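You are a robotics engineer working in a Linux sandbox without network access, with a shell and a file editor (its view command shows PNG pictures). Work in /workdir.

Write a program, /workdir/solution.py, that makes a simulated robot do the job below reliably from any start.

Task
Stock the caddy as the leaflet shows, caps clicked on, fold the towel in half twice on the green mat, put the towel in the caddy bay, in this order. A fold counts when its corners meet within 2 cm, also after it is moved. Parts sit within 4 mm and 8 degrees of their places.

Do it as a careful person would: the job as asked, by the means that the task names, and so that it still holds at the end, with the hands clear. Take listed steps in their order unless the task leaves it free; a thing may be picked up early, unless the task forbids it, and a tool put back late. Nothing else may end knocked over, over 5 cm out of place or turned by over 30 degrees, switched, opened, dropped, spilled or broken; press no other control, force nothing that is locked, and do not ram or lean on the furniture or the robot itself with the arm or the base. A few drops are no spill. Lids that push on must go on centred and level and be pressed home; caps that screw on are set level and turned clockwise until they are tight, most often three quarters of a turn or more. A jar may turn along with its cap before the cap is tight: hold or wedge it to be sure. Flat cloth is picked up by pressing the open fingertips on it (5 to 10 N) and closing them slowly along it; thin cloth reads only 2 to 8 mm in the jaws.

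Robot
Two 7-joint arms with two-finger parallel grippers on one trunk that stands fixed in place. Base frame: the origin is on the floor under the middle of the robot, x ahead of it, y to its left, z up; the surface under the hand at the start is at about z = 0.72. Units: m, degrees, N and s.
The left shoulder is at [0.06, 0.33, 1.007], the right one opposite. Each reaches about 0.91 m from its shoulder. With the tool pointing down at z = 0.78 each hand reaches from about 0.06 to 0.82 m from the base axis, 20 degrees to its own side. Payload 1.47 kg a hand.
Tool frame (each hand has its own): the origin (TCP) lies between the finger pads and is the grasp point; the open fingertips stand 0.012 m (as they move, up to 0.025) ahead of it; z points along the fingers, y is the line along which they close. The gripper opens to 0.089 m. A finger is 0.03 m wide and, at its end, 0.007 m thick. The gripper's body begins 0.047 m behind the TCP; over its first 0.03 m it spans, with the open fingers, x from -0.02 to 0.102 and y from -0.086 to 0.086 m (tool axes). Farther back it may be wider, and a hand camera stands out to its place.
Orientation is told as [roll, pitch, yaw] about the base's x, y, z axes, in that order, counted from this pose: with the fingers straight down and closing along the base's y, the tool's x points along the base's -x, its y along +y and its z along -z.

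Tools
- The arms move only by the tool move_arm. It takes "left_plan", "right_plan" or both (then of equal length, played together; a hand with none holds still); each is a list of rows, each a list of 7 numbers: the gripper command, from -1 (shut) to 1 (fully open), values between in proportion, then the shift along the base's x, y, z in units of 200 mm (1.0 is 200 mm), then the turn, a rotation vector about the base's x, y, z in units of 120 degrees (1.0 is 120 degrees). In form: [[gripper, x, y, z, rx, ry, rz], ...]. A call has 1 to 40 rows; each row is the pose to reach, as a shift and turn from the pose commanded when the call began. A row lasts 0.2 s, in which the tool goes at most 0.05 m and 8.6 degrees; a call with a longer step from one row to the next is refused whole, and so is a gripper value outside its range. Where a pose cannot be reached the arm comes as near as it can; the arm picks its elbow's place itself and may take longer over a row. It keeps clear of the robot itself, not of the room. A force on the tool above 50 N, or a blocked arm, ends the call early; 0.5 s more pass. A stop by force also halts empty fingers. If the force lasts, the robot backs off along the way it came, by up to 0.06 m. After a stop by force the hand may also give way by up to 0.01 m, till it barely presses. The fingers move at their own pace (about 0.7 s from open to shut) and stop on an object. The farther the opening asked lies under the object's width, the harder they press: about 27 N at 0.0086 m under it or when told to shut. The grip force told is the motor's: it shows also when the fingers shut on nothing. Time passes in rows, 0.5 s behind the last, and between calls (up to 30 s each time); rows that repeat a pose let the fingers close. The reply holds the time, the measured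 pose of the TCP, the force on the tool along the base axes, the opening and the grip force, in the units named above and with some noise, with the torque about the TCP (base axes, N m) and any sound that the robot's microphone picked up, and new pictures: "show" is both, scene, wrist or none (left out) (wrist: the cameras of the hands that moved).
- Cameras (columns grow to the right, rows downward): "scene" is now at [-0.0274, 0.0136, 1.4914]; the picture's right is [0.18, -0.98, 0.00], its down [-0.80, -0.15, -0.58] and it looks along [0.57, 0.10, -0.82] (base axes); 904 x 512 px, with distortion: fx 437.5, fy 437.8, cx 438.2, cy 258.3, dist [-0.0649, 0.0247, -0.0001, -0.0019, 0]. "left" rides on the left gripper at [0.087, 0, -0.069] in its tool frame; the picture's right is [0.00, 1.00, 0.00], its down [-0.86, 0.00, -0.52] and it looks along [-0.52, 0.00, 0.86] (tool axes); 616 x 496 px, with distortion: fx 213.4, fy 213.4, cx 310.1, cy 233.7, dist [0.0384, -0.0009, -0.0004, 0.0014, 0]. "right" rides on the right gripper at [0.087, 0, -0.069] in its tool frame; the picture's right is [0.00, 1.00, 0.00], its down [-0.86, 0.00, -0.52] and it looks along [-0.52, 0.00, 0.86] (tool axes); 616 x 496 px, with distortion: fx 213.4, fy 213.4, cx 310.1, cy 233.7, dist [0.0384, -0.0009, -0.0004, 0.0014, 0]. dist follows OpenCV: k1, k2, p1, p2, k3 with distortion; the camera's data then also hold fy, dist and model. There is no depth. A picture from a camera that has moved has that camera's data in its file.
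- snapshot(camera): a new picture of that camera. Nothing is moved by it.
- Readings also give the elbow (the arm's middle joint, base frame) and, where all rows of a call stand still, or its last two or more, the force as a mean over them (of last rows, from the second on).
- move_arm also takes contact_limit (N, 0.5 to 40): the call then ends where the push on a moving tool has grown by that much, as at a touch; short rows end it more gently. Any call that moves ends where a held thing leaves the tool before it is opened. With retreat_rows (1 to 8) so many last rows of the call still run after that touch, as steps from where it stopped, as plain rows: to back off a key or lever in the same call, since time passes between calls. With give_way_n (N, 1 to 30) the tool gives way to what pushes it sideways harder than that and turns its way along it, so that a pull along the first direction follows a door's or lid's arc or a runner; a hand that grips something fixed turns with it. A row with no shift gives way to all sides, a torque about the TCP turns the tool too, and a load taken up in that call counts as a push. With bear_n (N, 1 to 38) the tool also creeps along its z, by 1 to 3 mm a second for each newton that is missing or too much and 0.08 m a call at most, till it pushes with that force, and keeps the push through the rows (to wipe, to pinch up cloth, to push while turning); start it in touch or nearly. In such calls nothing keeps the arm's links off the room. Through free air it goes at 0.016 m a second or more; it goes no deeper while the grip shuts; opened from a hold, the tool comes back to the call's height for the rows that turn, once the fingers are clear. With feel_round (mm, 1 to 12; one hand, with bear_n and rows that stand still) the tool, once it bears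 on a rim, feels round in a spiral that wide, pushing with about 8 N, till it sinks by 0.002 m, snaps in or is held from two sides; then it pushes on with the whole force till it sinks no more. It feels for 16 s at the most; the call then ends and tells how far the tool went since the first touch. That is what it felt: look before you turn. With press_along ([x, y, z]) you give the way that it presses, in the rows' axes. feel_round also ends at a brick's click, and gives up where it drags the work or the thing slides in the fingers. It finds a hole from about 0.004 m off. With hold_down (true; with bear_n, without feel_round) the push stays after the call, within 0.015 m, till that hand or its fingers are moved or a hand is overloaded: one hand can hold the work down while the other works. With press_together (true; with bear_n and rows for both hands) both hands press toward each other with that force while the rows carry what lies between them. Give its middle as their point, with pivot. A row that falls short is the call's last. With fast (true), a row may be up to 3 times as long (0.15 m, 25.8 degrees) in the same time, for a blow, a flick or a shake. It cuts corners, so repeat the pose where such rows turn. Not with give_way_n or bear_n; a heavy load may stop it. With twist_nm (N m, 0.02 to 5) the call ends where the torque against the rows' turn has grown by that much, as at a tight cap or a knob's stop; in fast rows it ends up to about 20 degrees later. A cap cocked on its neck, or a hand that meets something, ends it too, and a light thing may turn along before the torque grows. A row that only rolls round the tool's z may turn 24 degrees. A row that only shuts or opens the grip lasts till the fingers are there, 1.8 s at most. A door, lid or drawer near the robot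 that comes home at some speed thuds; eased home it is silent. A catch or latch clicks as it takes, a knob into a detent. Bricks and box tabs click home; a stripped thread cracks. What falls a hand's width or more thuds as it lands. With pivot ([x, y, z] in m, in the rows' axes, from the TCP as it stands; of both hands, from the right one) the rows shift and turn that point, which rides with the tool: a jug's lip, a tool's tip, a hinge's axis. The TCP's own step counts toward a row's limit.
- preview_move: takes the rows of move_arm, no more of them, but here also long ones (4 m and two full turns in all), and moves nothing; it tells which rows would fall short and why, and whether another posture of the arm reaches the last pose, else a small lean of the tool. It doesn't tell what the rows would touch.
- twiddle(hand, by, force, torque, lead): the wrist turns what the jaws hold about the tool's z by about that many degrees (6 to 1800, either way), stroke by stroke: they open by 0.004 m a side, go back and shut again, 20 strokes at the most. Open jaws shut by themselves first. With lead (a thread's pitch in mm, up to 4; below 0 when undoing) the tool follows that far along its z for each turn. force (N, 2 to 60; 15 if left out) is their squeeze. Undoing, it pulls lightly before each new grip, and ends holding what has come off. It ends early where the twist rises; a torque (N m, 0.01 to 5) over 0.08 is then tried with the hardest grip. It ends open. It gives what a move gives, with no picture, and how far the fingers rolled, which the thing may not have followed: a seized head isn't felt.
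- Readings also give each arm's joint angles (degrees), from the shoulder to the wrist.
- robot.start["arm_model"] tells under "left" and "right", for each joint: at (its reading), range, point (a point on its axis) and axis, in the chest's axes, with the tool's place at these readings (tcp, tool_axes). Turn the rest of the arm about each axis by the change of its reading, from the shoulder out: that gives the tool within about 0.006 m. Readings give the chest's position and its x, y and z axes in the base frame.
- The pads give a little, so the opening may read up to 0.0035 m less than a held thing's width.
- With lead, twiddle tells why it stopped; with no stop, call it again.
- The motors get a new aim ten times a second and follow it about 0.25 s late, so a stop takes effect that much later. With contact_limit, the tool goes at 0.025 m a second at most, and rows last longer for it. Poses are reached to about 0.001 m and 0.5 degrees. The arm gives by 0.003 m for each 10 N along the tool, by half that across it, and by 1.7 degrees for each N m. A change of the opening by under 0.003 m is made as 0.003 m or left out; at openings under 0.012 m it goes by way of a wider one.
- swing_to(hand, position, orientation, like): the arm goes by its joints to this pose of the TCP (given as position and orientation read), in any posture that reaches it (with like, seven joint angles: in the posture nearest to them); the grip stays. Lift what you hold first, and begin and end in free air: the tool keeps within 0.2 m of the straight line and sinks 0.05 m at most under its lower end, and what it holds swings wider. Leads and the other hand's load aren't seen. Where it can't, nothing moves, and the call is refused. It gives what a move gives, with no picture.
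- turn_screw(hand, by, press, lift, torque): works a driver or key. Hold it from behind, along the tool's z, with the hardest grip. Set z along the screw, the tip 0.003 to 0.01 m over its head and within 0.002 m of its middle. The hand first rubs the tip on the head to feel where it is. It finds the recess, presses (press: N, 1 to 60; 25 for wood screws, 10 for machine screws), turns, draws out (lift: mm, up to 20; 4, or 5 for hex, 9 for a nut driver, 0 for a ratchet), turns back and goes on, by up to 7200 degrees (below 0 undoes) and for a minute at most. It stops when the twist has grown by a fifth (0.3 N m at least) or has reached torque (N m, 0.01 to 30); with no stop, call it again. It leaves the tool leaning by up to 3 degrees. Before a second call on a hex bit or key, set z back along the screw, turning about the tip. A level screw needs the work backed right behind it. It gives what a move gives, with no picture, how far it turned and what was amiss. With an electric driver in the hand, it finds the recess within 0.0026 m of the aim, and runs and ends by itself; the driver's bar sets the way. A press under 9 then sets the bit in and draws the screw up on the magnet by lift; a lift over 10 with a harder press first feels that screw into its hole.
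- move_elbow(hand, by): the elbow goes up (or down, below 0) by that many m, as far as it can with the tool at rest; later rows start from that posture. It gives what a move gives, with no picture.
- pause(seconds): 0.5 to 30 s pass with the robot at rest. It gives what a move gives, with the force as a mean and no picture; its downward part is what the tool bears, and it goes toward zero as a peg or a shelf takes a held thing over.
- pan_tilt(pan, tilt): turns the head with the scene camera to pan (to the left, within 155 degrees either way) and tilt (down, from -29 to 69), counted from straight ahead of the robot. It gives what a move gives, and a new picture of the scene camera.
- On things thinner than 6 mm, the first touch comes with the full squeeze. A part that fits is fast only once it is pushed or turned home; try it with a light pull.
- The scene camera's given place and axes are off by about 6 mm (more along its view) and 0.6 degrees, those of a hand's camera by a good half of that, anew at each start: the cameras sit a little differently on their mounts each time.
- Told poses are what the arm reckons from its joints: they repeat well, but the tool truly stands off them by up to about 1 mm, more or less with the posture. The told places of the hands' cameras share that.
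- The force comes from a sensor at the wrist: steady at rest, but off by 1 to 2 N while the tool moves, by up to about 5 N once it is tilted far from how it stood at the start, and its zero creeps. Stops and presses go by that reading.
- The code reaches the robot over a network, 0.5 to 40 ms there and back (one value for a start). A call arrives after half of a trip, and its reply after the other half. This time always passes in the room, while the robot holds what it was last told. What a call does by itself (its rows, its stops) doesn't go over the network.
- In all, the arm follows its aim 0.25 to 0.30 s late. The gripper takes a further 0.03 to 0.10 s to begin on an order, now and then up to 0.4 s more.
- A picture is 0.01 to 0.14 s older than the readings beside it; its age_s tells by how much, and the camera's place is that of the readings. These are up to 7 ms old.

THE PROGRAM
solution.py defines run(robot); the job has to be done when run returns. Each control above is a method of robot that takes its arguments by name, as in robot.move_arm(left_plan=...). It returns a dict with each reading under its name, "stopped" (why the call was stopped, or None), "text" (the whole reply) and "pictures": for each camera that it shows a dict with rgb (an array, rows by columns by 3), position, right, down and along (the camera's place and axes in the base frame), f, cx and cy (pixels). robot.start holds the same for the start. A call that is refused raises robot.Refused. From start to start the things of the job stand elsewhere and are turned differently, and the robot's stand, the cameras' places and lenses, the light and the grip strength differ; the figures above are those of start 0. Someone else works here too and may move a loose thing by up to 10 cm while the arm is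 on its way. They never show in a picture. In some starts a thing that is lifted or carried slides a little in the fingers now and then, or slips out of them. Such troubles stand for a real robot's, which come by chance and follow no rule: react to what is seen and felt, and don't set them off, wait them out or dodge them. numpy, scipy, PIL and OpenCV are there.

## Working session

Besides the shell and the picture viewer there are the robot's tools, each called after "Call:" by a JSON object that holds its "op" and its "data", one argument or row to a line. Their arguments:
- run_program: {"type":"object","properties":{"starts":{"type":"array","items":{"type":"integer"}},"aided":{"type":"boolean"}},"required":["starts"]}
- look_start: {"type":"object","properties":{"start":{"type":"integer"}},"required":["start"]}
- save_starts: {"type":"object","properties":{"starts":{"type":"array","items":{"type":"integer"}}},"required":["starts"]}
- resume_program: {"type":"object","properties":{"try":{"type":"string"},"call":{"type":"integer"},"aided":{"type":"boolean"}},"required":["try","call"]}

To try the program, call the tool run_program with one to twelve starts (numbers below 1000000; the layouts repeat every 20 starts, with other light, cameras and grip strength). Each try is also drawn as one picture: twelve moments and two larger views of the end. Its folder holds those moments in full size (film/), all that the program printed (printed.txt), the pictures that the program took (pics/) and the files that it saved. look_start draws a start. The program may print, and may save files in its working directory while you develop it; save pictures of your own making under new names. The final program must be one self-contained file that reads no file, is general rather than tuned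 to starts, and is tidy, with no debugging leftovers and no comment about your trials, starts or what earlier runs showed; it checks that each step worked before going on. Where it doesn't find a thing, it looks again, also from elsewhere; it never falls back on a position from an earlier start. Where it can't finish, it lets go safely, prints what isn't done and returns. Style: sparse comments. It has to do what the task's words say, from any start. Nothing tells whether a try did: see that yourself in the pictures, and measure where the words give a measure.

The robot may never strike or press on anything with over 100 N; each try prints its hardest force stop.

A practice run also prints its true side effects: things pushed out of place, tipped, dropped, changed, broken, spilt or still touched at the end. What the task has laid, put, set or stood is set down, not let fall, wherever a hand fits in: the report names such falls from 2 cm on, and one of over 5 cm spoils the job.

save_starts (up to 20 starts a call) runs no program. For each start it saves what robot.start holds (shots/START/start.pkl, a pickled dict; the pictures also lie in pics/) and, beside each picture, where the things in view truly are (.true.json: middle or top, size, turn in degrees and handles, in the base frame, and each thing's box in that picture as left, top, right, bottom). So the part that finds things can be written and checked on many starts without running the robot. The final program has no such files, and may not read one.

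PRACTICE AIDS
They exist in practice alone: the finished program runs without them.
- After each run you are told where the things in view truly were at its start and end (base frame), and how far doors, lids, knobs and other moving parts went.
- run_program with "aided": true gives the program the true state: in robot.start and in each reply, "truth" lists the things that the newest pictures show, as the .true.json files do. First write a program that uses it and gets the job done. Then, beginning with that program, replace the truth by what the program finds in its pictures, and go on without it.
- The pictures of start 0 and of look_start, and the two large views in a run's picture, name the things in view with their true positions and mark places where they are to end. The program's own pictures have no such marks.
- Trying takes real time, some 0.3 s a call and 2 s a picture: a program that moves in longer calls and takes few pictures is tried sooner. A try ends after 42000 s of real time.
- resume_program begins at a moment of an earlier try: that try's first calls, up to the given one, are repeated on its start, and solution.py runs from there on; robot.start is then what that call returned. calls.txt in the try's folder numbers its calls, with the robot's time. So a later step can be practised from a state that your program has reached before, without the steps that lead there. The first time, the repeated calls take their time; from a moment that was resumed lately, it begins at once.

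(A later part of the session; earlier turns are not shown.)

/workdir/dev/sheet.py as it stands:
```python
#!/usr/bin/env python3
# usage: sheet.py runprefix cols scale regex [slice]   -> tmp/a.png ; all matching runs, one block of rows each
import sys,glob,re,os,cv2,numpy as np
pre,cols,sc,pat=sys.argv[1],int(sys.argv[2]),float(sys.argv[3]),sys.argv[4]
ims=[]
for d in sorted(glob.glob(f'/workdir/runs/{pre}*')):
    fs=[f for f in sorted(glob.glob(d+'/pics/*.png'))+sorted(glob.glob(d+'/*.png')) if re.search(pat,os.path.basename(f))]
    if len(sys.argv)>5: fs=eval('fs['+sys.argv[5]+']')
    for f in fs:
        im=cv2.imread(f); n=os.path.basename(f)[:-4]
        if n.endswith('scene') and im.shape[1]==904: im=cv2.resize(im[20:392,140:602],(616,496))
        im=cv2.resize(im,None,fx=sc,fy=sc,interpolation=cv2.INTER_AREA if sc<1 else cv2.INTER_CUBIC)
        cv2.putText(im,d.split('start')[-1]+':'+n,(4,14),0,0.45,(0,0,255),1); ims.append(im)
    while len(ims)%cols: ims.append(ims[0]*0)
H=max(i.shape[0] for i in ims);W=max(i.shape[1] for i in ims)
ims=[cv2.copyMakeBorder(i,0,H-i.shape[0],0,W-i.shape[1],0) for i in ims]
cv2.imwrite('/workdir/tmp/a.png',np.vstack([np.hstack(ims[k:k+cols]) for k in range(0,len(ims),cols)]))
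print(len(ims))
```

```bash
cd /workdir; for d in runs/013*; do echo $d; cut -c1-250 $d/log.txt | sed 's/towel \[\[/[[/; s/ sides.*//'; done; python3 dev/sheet.py 013 8 0.32 'scene' 2:
```

```text
runs/013_start10
mat [0.6587682  0.29927286] 0.2441438760865242 [0.45506979 0.39586538] {'scene': [0.0129, -0.0026, 0.0177, -0.006, 0.0066, 0.0059], 'left': [-0.0029, -0.0039, -0.0025, 0.0025, -0.0129, 0.0022], 'right': [-0.0019, 0.0004, -0.0019, 0.0019, -0.0051, 0.0
scoop left [0.51  0.361] -2 from (array([0.52899362, 0.36460689]), np.float64(-18.263258559134613))
 up l t47.2 z0.785 F[0.3, -0.3, 0.4] o0.0035 g11.9 
   [[0.512, 0.098, 0.87], [0.542, 0.076, 0.78], [0.506, 0.125, 0.967], [0.463, 0.134, 1.17]] open 0.14 top 1.193
   [[0.671, 0.378, 0.729], [0.587, 0.154, 0.725], [0.69, 0.422, 0.748], [0.635, 0.38, 0.949]] open 0.29 top 0.972
scoop right [0.593 0.15 ] 44 from (array([0.59709273, 0.15252145]), np.float64(47.78463634324194))
 up r t73.5 z0.7819 F[0.4, 0.1, 0.5] o0.0035 g7.4 
   [[0.548, 0.277, 0.941], [0.51, 0.265, 1.162], [0.517, 0.275, 0.916], [0.585, 0.303, 0.82]] open 0.15 top 1.198
   [[0.531, 0.104, 0.749], [0.505, -0.04, 0.96], [0.517, 0.077, 0.721], [0.59, 0.168, 0.728]] open 0.19 top 0.981
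scoop left [0.612 0.178] -108 from (array([0.61274217, 0.17705811]), np.float64(-98.5711596587577))
 up l t99.2 z0.7823 F[0.3, 0.1, -0.1] o0.0039 g27.5 
   !! 107.1 ["stopped in row 11 (right hand): the force on the tool changed by as much as was asked; the commanded pose now lies on the row's line, as far along as the tool got"] [[-4, 18, -21, 86, 6, 78, -141], [52, 32, 6, 64, -3, 84, -8]]
span 0.391 [0.0039, 0.0035]
   [[0.485, 0.325, 0.79], [0.402, 0.159, 0.993], [0.522, 0.392, 0.84], [0.586, 0.551, 1.001]] open 0.13 top 1.026
   [[0.538, 0.299, 0.723], [0.638, 0.06, 0.748], [0.615, 0.351, 0.723], [0.822, 0.439, 0.747]] open 0.44 top 0.775
   [[0.538, 0.299, 0.723], [0.638, 0.06, 0.748], [0.607, 0.346, 0.723], [0.828, 0.411, 0.729]] open 0.46 top 0.775
scoop left [0.54  0.299] -21 from (array([0.54353414, 0.29610044]), np.float64(-20.608572291510512))
   !! 127.3 ['stopped in row 3 (left hand): the held thing left the tool; the commanded pose is now the measured one'] [[12, 24, 0, 130, 82, 4, -90]]
 up l t128.2 z0.7826 F[0.2, -0.1, 0.1] o0.0016 g28.0 
   !! 134.2 ["stopped in row 6 (left hand): the force on the tool changed by as much as was asked; the commanded pose now lies on the row's line, as far along as the tool got"] [[26, -20, -30, 112, -10, 86, -47], [50, 32, 4, 51, -2, 92, 8]]
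span 0.237 [0.0016, 0.0039]
   [[0.418, 0.429, 1.081], [0.417, 0.161, 1.066], [0.448, 0.173, 0.879], [0.451, 0.329, 0.758]] open 0.13 top 1.098
   [[0.731, 0.421, 0.739], [0.755, 0.164, 0.723], [0.631, 0.163, 0.727], [0.478, 0.276, 0.73]] open 0.44 top 0.757
runs/013_start15
mat [0.56020711 0.30033813] 0.16534942531396316 [0.46026691 0.40033625] {'scene': [-0.0013, -0.0038, -0.0011, -0.001, 0.0139, -0.0088], 'left': [0.0023, -0.0009, 0.0015, 0.0022, -0.0014, 0.013], 'right': [-0.003, 0.0001, -0.0022, 0.002, -0.0035, -0.0
scoop left [0.536 0.435] -86 from (array([0.56222072, 0.4382024 ]), np.float64(-96.18422960749513))
 up l t42.4 z0.7833 F[-0.1, 0.1, -0.1] o0.0102 g26.9 
   [[0.366, 0.152, 0.974], [0.416, 0.107, 0.849], [0.379, 0.046, 0.929], [0.415, 0.074, 1.135]] open 0.12 top 1.199
   [[0.534, 0.407, 0.751], [0.549, 0.296, 0.723], [0.559, 0.291, 0.724], [0.589, 0.321, 0.915]] open 0.12 top 0.979
   !! 54.4 ['stopped in row 8 (left hand): the force on the tool passed its limit at 55 N (the readings are from after the stop) (hand on the other arm); the commanded pose is now the measured one'] [[40, 50, 11, 66, 25, 35, -64]]
scoop right [0.604 0.281] 118 from (array([0.55792082, 0.29469093]), np.float64(91.27850914562725))
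   !! 56.2 ['stopped in row 7 (right hand): the force on the tool passed its limit at 53 N (the readings are from after the stop) (hand on the other arm); the commanded pose is now the measured one'] [[36, 61, 19, 56, 21, 32, -82]]
 up r t62.4 z0.9101 F[0.1, 0.1, -0.5] o0.0 g23.5 
   !! 64.6 ['stopped in row 9 (left hand): the force on the tool passed its limit at 59 N (the readings are from after the stop) (hand on the other arm); the commanded pose is now the measured one'] [[35, 68, 25, 53, 18, 27, -90]]
 up r t70.8 z0.8681 F[0.4, 0.2, -0.3] o0.0 g22.2 
   [[0.509, 0.492, 0.728], [0.549, 0.296, 0.723], [0.563, 0.292, 0.726], [0.549, 0.381, 0.817]] open 0.21 top 0.89
runs/013_start19
mat [0.55999235 0.19980796] 0.24027628113699961 [0.46017649 0.40018479] {'scene': [0.0037, -0.0022, 0.0003, 0.0064, 0.0003, 0.0008], 'left': [0.0044, -0.0006, 0.0027, -0.0015, -0.0036, 0.0044], 'right': [0.0022, -0.0037, -0.0039, -0.0035, -0.006, 0.0
scoop left [0.409 0.221] -30 from (array([0.42426134, 0.22030752]), np.float64(-31.20300780142773))
 up l t47.0 z0.7851 F[-0.1, -0.6, -0.3] o0.0037 g9.6 
   [[0.41, 0.008, 0.858], [0.373, -0.024, 0.785], [0.378, 0.073, 0.956], [0.374, 0.049, 1.16]] open 0.12 top 1.188
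   [[0.501, 0.208, 0.724], [0.426, 0.05, 0.726], [0.541, 0.308, 0.736], [0.547, 0.294, 0.94]] open 0.21 top 0.968
scoop right [0.426 0.051] 48 from (array([0.42855283, 0.0528635 ]), np.float64(48.59081624402697))
 up r t71.8 z0.7836 F[-0.1, -0.1, 0.1] o0.0028 g7.8 
   [[0.407, 0.325, 0.962], [0.419, 0.287, 1.163], [0.453, 0.309, 0.903], [0.491, 0.333, 0.809]] open 0.15 top 1.205
   [[0.42, -0.008, 0.726], [0.416, -0.019, 0.961], [0.45, 0.049, 0.723], [0.487, 0.233, 0.729]] open 0.27 top 0.978
scoop left [0.465 0.245] -95 from (array([0.47777164, 0.24104066]), np.float64(-95.69015279743638))
 up l t96.5 z0.7824 F[0.2, -0.2, 0.0] o0.0085 g26.1 
   !! 103.4 ["stopped in row 14 (left hand): the force on the tool changed by as much as was asked; the commanded pose now lies on the row's line, as far along as the tool got"] [[5, -6, -20, 113, -2, 72, -130], [50, -2, 7, 110, 0, 73, -8]]
span 0.429 [0.0085, 0.0028]
   [[0.405, 0.213, 0.819], [0.305, 0.034, 1.002], [0.415, 0.306, 0.839], [0.5, 0.458, 0.972]] open 0.16 top 1.023
   [[0.465, 0.182, 0.723], [0.53, -0.067, 0.736], [0.506, 0.264, 0.723], [0.725, 0.352, 0.723]] open 0.45 top 0.765
   [[0.465, 0.182, 0.723], [0.529, -0.068, 0.736], [0.499, 0.25, 0.723], [0.745, 0.298, 0.723]] open 0.46 top 0.761
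scoop left [0.498 0.248] -37 from (array([0.49705888, 0.24047441]), np.float64(-26.764762147192755))
 up l t128.8 z0.7843 F[0.1, -0.1, 0.0] o0.0028 g9.2 
   !! 136.1 ["stopped in row 10 (left hand): the force on the tool changed by as much as was asked; the commanded pose now lies on the row's line, as far along as the tool got"] [[17, -38, -11, 127, -6, 92, -37], [45, -1, 9, 95, 0, 86, 8]]
span 0.28 [0.0028, 0.0032]
   [[0.321, 0.027, 0.843], [0.316, 0.031, 1.075], [0.324, 0.344, 1.108], [0.321, 0.34, 0.822]] open 0.14 top 1.108
   [[0.448, 0.061, 0.729], [0.659, 0.019, 0.735], [0.643, 0.358, 0.744], [0.423, 0.344, 0.723]] open 0.74 top 0.749
runs/013_start2
mat [0.56029638 0.24942512] -0.11579764233019686 [0.45983399 0.4002876 ] {'scene': [0.0047, -0.0034, 0.0051, -0.0057, -0.0015, -0.0062], 'left': [0.0003, -0.0017, -0.0097, -0.0023, 0.006, 0.0031], 'right': [-0.0016, -0.0012, 0.0016, 0.0023, -0.0071, 
scoop left [0.345 0.289] 4 from (array([0.36242028, 0.29757997]), np.float64(-7.684695223607122))
 up l t46.6 z0.7847 F[0.0, 0.1, -0.1] o0.004 g3.5 
   [[0.416, 0.079, 0.859], [0.46, 0.115, 0.77], [0.337, 0.115, 0.945], [0.376, 0.084, 1.16]] open 0.13 top 1.187
   [[0.509, 0.28, 0.736], [0.485, 0.146, 0.723], [0.554, 0.377, 0.724], [0.548, 0.328, 0.94]] open 0.22 top 0.967
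scoop right [0.486 0.146] 35 from (array([0.48763874, 0.14563364]), np.float64(36.801052072911716))
 up r t69.4 z0.7842 F[0.2, 0.2, 0.9] o0.0024 g23.8 
   [[0.375, 0.351, 0.916], [0.407, 0.321, 1.179], [0.463, 0.322, 0.891], [0.443, 0.353, 0.777]] open 0.13 top 1.184
   [[0.387, 0.036, 0.721], [0.411, 0.028, 0.981], [0.456, 0.134, 0.739], [0.439, 0.317, 0.723]] open 0.22 top 0.981
scoop left [0.435 0.331] -74 from (array([0.44312853, 0.32801241]), np.float64(-78.58299751613879))
 up l t98.9 z0.786 F[0.8, 0.9, 1.0] o0.0033 g2.5 
   !! 106.6 ["stopped in row 14 (right hand): the force on the tool changed by as much as was asked; the commanded pose now lies on the row's line, as far along as the tool got"] [[-8, -3, -14, 110, -1, 73, -136], [46, 7, 16, 99, -2, 75, -3]]
span 0.427 [0.0033, 0.0024]
   [[0.377, 0.273, 0.811], [0.3, 0.094, 1.02], [0.429, 0.352, 0.839], [0.502, 0.524, 1.005]] open 0.15 top 1.028
   [[0.45, 0.24, 0.725], [0.54, -0.008, 0.773], [0.507, 0.32, 0.723], [0.738, 0.412, 0.747]] open 0.48 top 0.773
   [[0.45, 0.24, 0.725], [0.54, -0.008, 0.773], [0.506, 0.317, 0.723], [0.77, 0.368, 0.727]] open 0.5 top 0.773
scoop left [0.45  0.239] -20 from (array([0.45274898, 0.23823551]), np.float64(-20.181810759864845))
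 up l t131.1 z0.7834 F[-0.3, 0.6, 0.9] o0.0029 g5.5 
   !! 137.9 ["stopped in row 6 (left hand): the force on the tool changed by as much as was asked; the commanded pose now lies on the row's line, as far along as the tool got"] [[21, -40, -17, 126, -10, 92, -38], [45, 12, 16, 79, -3, 89, 15]]
span 0.237 [0.0029, 0.0024]
   [[0.331, 0.369, 1.097], [0.323, 0.105, 1.101], [0.341, 0.099, 0.755], [0.376, 0.377, 0.763]] open 0.11 top 1.101
   [[0.697, 0.362, 0.723], [0.694, 0.101, 0.74], [0.342, 0.095, 0.723], [0.353, 0.394, 0.723]] open 0.93 top 0.74
56
```

View /workdir/tmp/a.png

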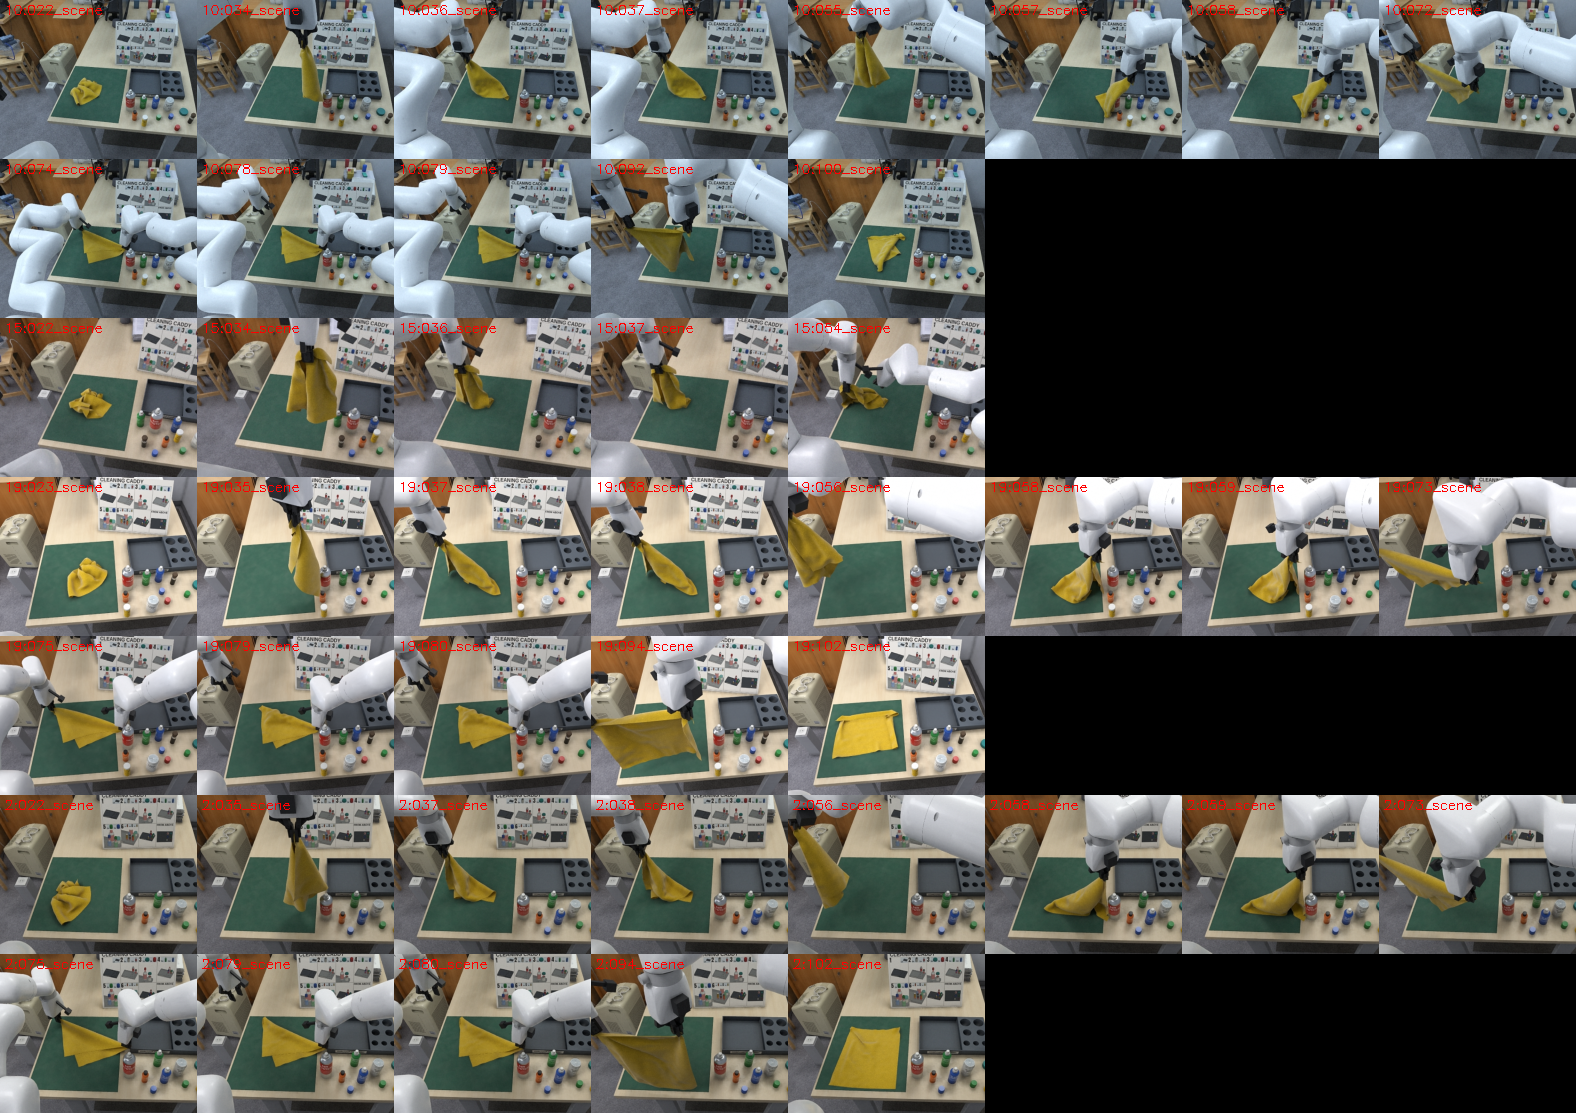

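```bash
cd /workdir; wc -l src/* dev/*.py; cat src/00_head.py src/10_motion.py
```

```text
   60 src/00_head.py
  183 src/10_motion.py
  132 src/20_caddy.py
  250 src/30_parts.py
  104 src/40_mat.py
   79 src/50_cloth.py
  137 src/60_towel.py
  102 dev/base.py
   25 dev/cl.py
   51 dev/dbg.py
   16 dev/e1.py
   32 dev/e2.py
   15 dev/e3.py
   21 dev/e4.py
   40 dev/e5.py
   51 dev/e6.py
   45 dev/e7.py
   33 dev/e8.py
    8 dev/e9.py
   29 dev/kin.py
   12 dev/lib.py
   18 dev/sheet.py
   11 dev/t2.py
   22 dev/t3.py
   17 dev/t_caddy.py
   20 dev/t_parts.py
   10 dev/util.py
 1523 total
"""Stock the cleaning caddy, fold the towel twice on the mat and lay it in the caddy's bay."""
import math

import cv2
import numpy as np
from scipy import ndimage, optimize
from scipy.spatial.transform import Rotation as Rot

TABLE = 0.72
MAT = TABLE + 0.002
HANDS = ('left', 'right')
FULL = 0.089
TOOL_AT_REST = np.diag([-1.0, 1.0, -1.0])
UP = np.array([0.0, 0.0, 1.0])


class Failed(Exception):
    pass


def unit(v):
    return np.asarray(v, float) / max(np.linalg.norm(v), 1e-12)


def at(xy, z):
    return np.array([xy[0], xy[1], z], float)


def heading(v):
    return math.degrees(math.atan2(v[1], v[0]))


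def toward(angle):
    return np.array([math.cos(math.radians(angle)), math.sin(math.radians(angle))])


def wrap(angle):
    return (angle + 180) % 360 - 180


def turn2(angle):
    c, s = toward(angle)
    return np.array([[c, -s], [s, c]])


def attitude(yaw, pitch=0.0):
    return Rot.from_euler('xyz', [0, pitch, yaw], degrees=True)


def lean(tilt, direction):
    """Rotation that swings the fingers by tilt degrees toward a compass direction."""
    return Rot.from_rotvec(at(toward(direction - 90), 0) * math.radians(tilt))


def split(rot):
    """A hand's rotation as a lean (rotation vector) and a yaw."""
    axis = rot.apply(UP)
    tilt = unit(np.cross(UP, axis)) * math.acos(np.clip(axis[2], -1, 1))
    return tilt, math.degrees((Rot.from_rotvec(-tilt) * rot).as_rotvec()[2])


# ---------------------------------------------------------------- cameras and arms

class View:
    """A picture with its camera; fix is the mounting error (shift, rotation vector), gap the hand's opening."""

    def __init__(self, picture, fix=np.zeros(6), gap=None):
        self.picture, self.fix, self.gap = picture, fix, gap
        self.rgb = picture['rgb']
        axes = np.array([picture['right'], picture['down'], picture['along']], float)
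        self.pos = np.array(picture['position'], float) + fix[:3] @ axes
        self.axes = Rot.from_rotvec(fix[3:]).as_matrix() @ axes
        self.f = np.array([picture['f'], picture.get('fy', picture['f'])], float)
        self.centre = np.array([picture['cx'], picture['cy']], float)
        self.dist = np.array(picture.get('dist', np.zeros(5)), float)

    def with_fix(self, fix):
        return View(self.picture, fix, self.gap)

    def project(self, points):
        q = (np.asarray(points, float) - self.pos) @ self.axes.T
        depth = np.maximum(q[..., 2], 1e-6)
        x, y = np.clip(q[..., 0] / depth, -2.2, 2.2), np.clip(q[..., 1] / depth, -2.2, 2.2)
        k1, k2, p1, p2, k3 = self.dist
        r2 = x * x + y * y
        gain = 1 + r2 * (k1 + r2 * (k2 + r2 * k3))
        return np.stack([x * gain + 2 * p1 * x * y + p2 * (r2 + 2 * x * x),
                         y * gain + 2 * p2 * x * y + p1 * (r2 + 2 * y * y)], -1) * self.f + self.centre

    def rays(self, pixels):
        pixels = np.asarray(pixels, float)
        lens = np.array([[self.f[0], 0, self.centre[0]], [0, self.f[1], self.centre[1]], [0, 0, 1]])
        flat = cv2.undistortPointsIter(pixels.reshape(-1, 1, 2), lens, self.dist, None, None, (3, 20, 1e-9))
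        rays = np.c_[flat.reshape(-1, 2), np.ones(len(flat))] @ self.axes
        return (rays / np.linalg.norm(rays, axis=1)[:, None]).reshape(pixels.shape[:-1] + (3,))

    def on_level(self, pixels, z):
        rays = self.rays(pixels)
        return self.pos + rays * ((z - self.pos[2]) / rays[..., 2])[..., None]

    def sample(self, image, points, outside=0):
        uv = self.project(points).astype(np.float32)
        grid = uv.reshape(-1, uv.shape[-2], 2)
        values = cv2.remap(image, grid, None, cv2.INTER_LINEAR, borderValue=(outside,) * 4)
        return values.reshape(uv.shape[:-1] + image.shape[2:])


class Chain:
    """Kinematics of one arm."""

    def __init__(self, model, chest):
        self.at = np.radians(model['at'])
        self.low, self.high = np.radians(model['range']).T
        self.points = np.array(model['point']) + chest
        self.axes = np.array([unit(a) for a in model['axis']])
        self.skews = np.array([np.cross(np.eye(3), a) for a in self.axes])
        self.tcp = np.array(model['tcp']) + chest
        self.tool = Rot.from_matrix(np.array(model['tool_axes']).T).as_matrix()
        self.shoulder = self.points[0]
        self.side = np.sign(self.shoulder[1])

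    def forward(self, joints):
        rot, shift, points, axes = np.eye(3), np.zeros(3), [], []
        for axis, skew, point, angle in zip(self.axes, self.skews, self.points, joints - self.at):
            points.append(rot @ point + shift)
            axes.append(rot @ axis)
            step = np.eye(3) + math.sin(angle) * skew + (1 - math.cos(angle)) * skew @ skew
            shift = shift + rot @ (point - step @ point)
            rot = rot @ step
        return rot @ self.tcp + shift, rot @ self.tool, np.array(points), np.array(axes)

    def wrist(self, pos, rot):
        return pos + rot.apply([0, 0, 0.245])

    def twist(self, pos, rot):
        """Rough angle of the last joint with the elbow up."""
        return wrap(180 + self.side * (split(rot)[1] - heading(self.wrist(pos, rot) - self.shoulder)))

    def posture(self, pos, rot, elbow=0.0, bent=30.0):
        """Joint angles for a pose with joint 3 held at elbow degrees, or None."""
        first = -self.side * heading(self.wrist(pos, rot) - self.shoulder)
        joints = np.radians([first - 0.8 * elbow, 30, elbow, 85, 0, 60, self.twist(pos, rot)])
        aim, free = rot.as_matrix() @ TOOL_AT_REST, [0, 1, 3, 4, 5, 6]
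        for _ in range(30):
            tcp, tool, points, axes = self.forward(joints)
            error = np.r_[pos - tcp, 0.3 * cv2.Rodrigues(aim @ tool.T)[0].ravel()]
            if np.linalg.norm(error) < 3e-4:
                joints = np.degrees(joints)
                joints[6] = wrap(joints[6])
                inside = np.all((joints > np.degrees(self.low) + 6) & (joints < np.degrees(self.high) - 6))
                return joints if inside and joints[3] > bent else None
            jacobian = np.c_[np.cross(axes, tcp - points), 0.3 * axes].T[:, free]
            step = jacobian.T @ np.linalg.solve(jacobian @ jacobian.T + 1e-4 * np.eye(6), error)
            joints[free] += step * min(1, 0.5 / np.abs(step).max())
        return None


class Arms:
    """Absolute moves on top of the robot's relative rows."""

    def __init__(self, robot):
        self.robot = robot
        self.reply = robot.start
        chest = np.array(self.reply['chest position'])
        self.chain = {h: Chain(robot.start['arm_model'][h], chest) for h in HANDS}
        self.gap = {h: FULL for h in HANDS}
        self.aim = {h: self.pose(h) for h in HANDS}
        self.fix = {name: np.zeros(6) for name in (*HANDS, 'scene')}
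        self.short = False

    def pose(self, hand):
        return (np.array(self.reply[hand + '_position'], float),
                Rot.from_euler('xyz', self.reply[hand + '_orientation'], degrees=True))

    def force(self, hand):
        return np.array(self.reply[hand + '_force'], float)

    def opening(self, hand):
        return self.reply[hand + '_opening']

    def look(self, camera):
        picture = self.robot.snapshot(camera=camera)['pictures'][camera]
        return View(picture, self.fix[camera], self.opening(camera) if camera in HANDS else None)

    def line(self, hand, pos=None, rot=None, gap=None, step=0.045, count=None, start=None):
        """Rows (position, rotation, gap) along a straight line, turning the way the wrist can."""
        pos0, rot0 = start[:2] if start else self.aim[hand]
        pos = pos0 if pos is None else np.array(pos, float)
        rot = rot0 if rot is None else rot
        gap = (start[2] if start else self.gap[hand]) if gap is None else gap
        (tilt0, yaw0), (tilt, yaw) = split(rot0), split(rot)
        chain = self.chain[hand]
        wanted = chain.side * (chain.twist(pos, rot) - chain.twist(pos0, rot0))
        turn = wrap(yaw - yaw0)
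        if abs(turn) > 5:
            turn = wanted + wrap(turn - wanted)
        angle = math.hypot(turn, math.degrees(np.linalg.norm(tilt - tilt0)))
        count = max(count or 1, math.ceil(np.linalg.norm(pos - pos0) / step), math.ceil(angle / 7.5))
        return [(pos0 + (pos - pos0) * t, Rot.from_rotvec(tilt0 + (tilt - tilt0) * t) * attitude(yaw0 + turn * t), gap)
                for t in np.arange(1, count + 1) / count]

    def play(self, ways, **options):
        """Run the rows of one or both hands; True if all of them ran."""
        count = max(len(way) for way in ways.values())
        ways = {h: list(way) + [way[-1]] * (count - len(way)) for h, way in ways.items()}
        first = 0
        while first < count:
            plans = {h: [[min(1.0, 2 * gap / FULL - 1), *((pos - self.aim[h][0]) / 0.2),
                          *(np.degrees((rot * self.aim[h][1].inv()).as_rotvec()) / 120)]
                         for pos, rot, gap in way[first:first + 40]] for h, way in ways.items()}
            size = min(next((i for i, row in enumerate(plan) if np.linalg.norm(row[4:]) > 1.4), len(plan))
                       for plan in plans.values())
            self.reply = self.robot.move_arm(
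                **{h + '_plan': np.array(plan[:size]).tolist() for h, plan in plans.items()}, **options)
            first += size
            self.short = 'out of reach' in self.reply['text']
            astray = self.short or bool(self.reply['stopped'])
            for h, way in ways.items():
                pos, rot, self.gap[h] = way[first - 1]
                free = np.linalg.norm(self.force(h)) < 2
                drifted = np.linalg.norm(self.pose(h)[0] - pos) > (0.002 if free else 0.012)
                self.aim[h] = self.pose(h) if astray or drifted or 'bear_n' in options else (pos, rot)
            if astray:
                return False
        return True

    def move(self, hand, pos=None, rot=None, gap=None, step=0.045, count=None, **options):
        return self.play({hand: self.line(hand, pos, rot, gap, step, count)}, **options)

    def swing(self, hand, pos, rot, elbow=0.0):
        """Go by the joints to a pose in free air, in a known posture."""
        joints = self.chain[hand].posture(pos, rot, elbow)
        if joints is None:
            return False
        try:
            self.reply = self.robot.swing_to(hand=hand, position=[float(v) for v in pos], like=joints.tolist(),
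                                             orientation=rot.as_euler('xyz', degrees=True).tolist())
        except self.robot.Refused:
            return False
        arrived = np.linalg.norm(self.pose(hand)[0] - pos) < 0.004 and not self.reply['stopped']
        self.aim[hand] = (np.array(pos, float), rot) if arrived else self.pose(hand)
        return arrived
```

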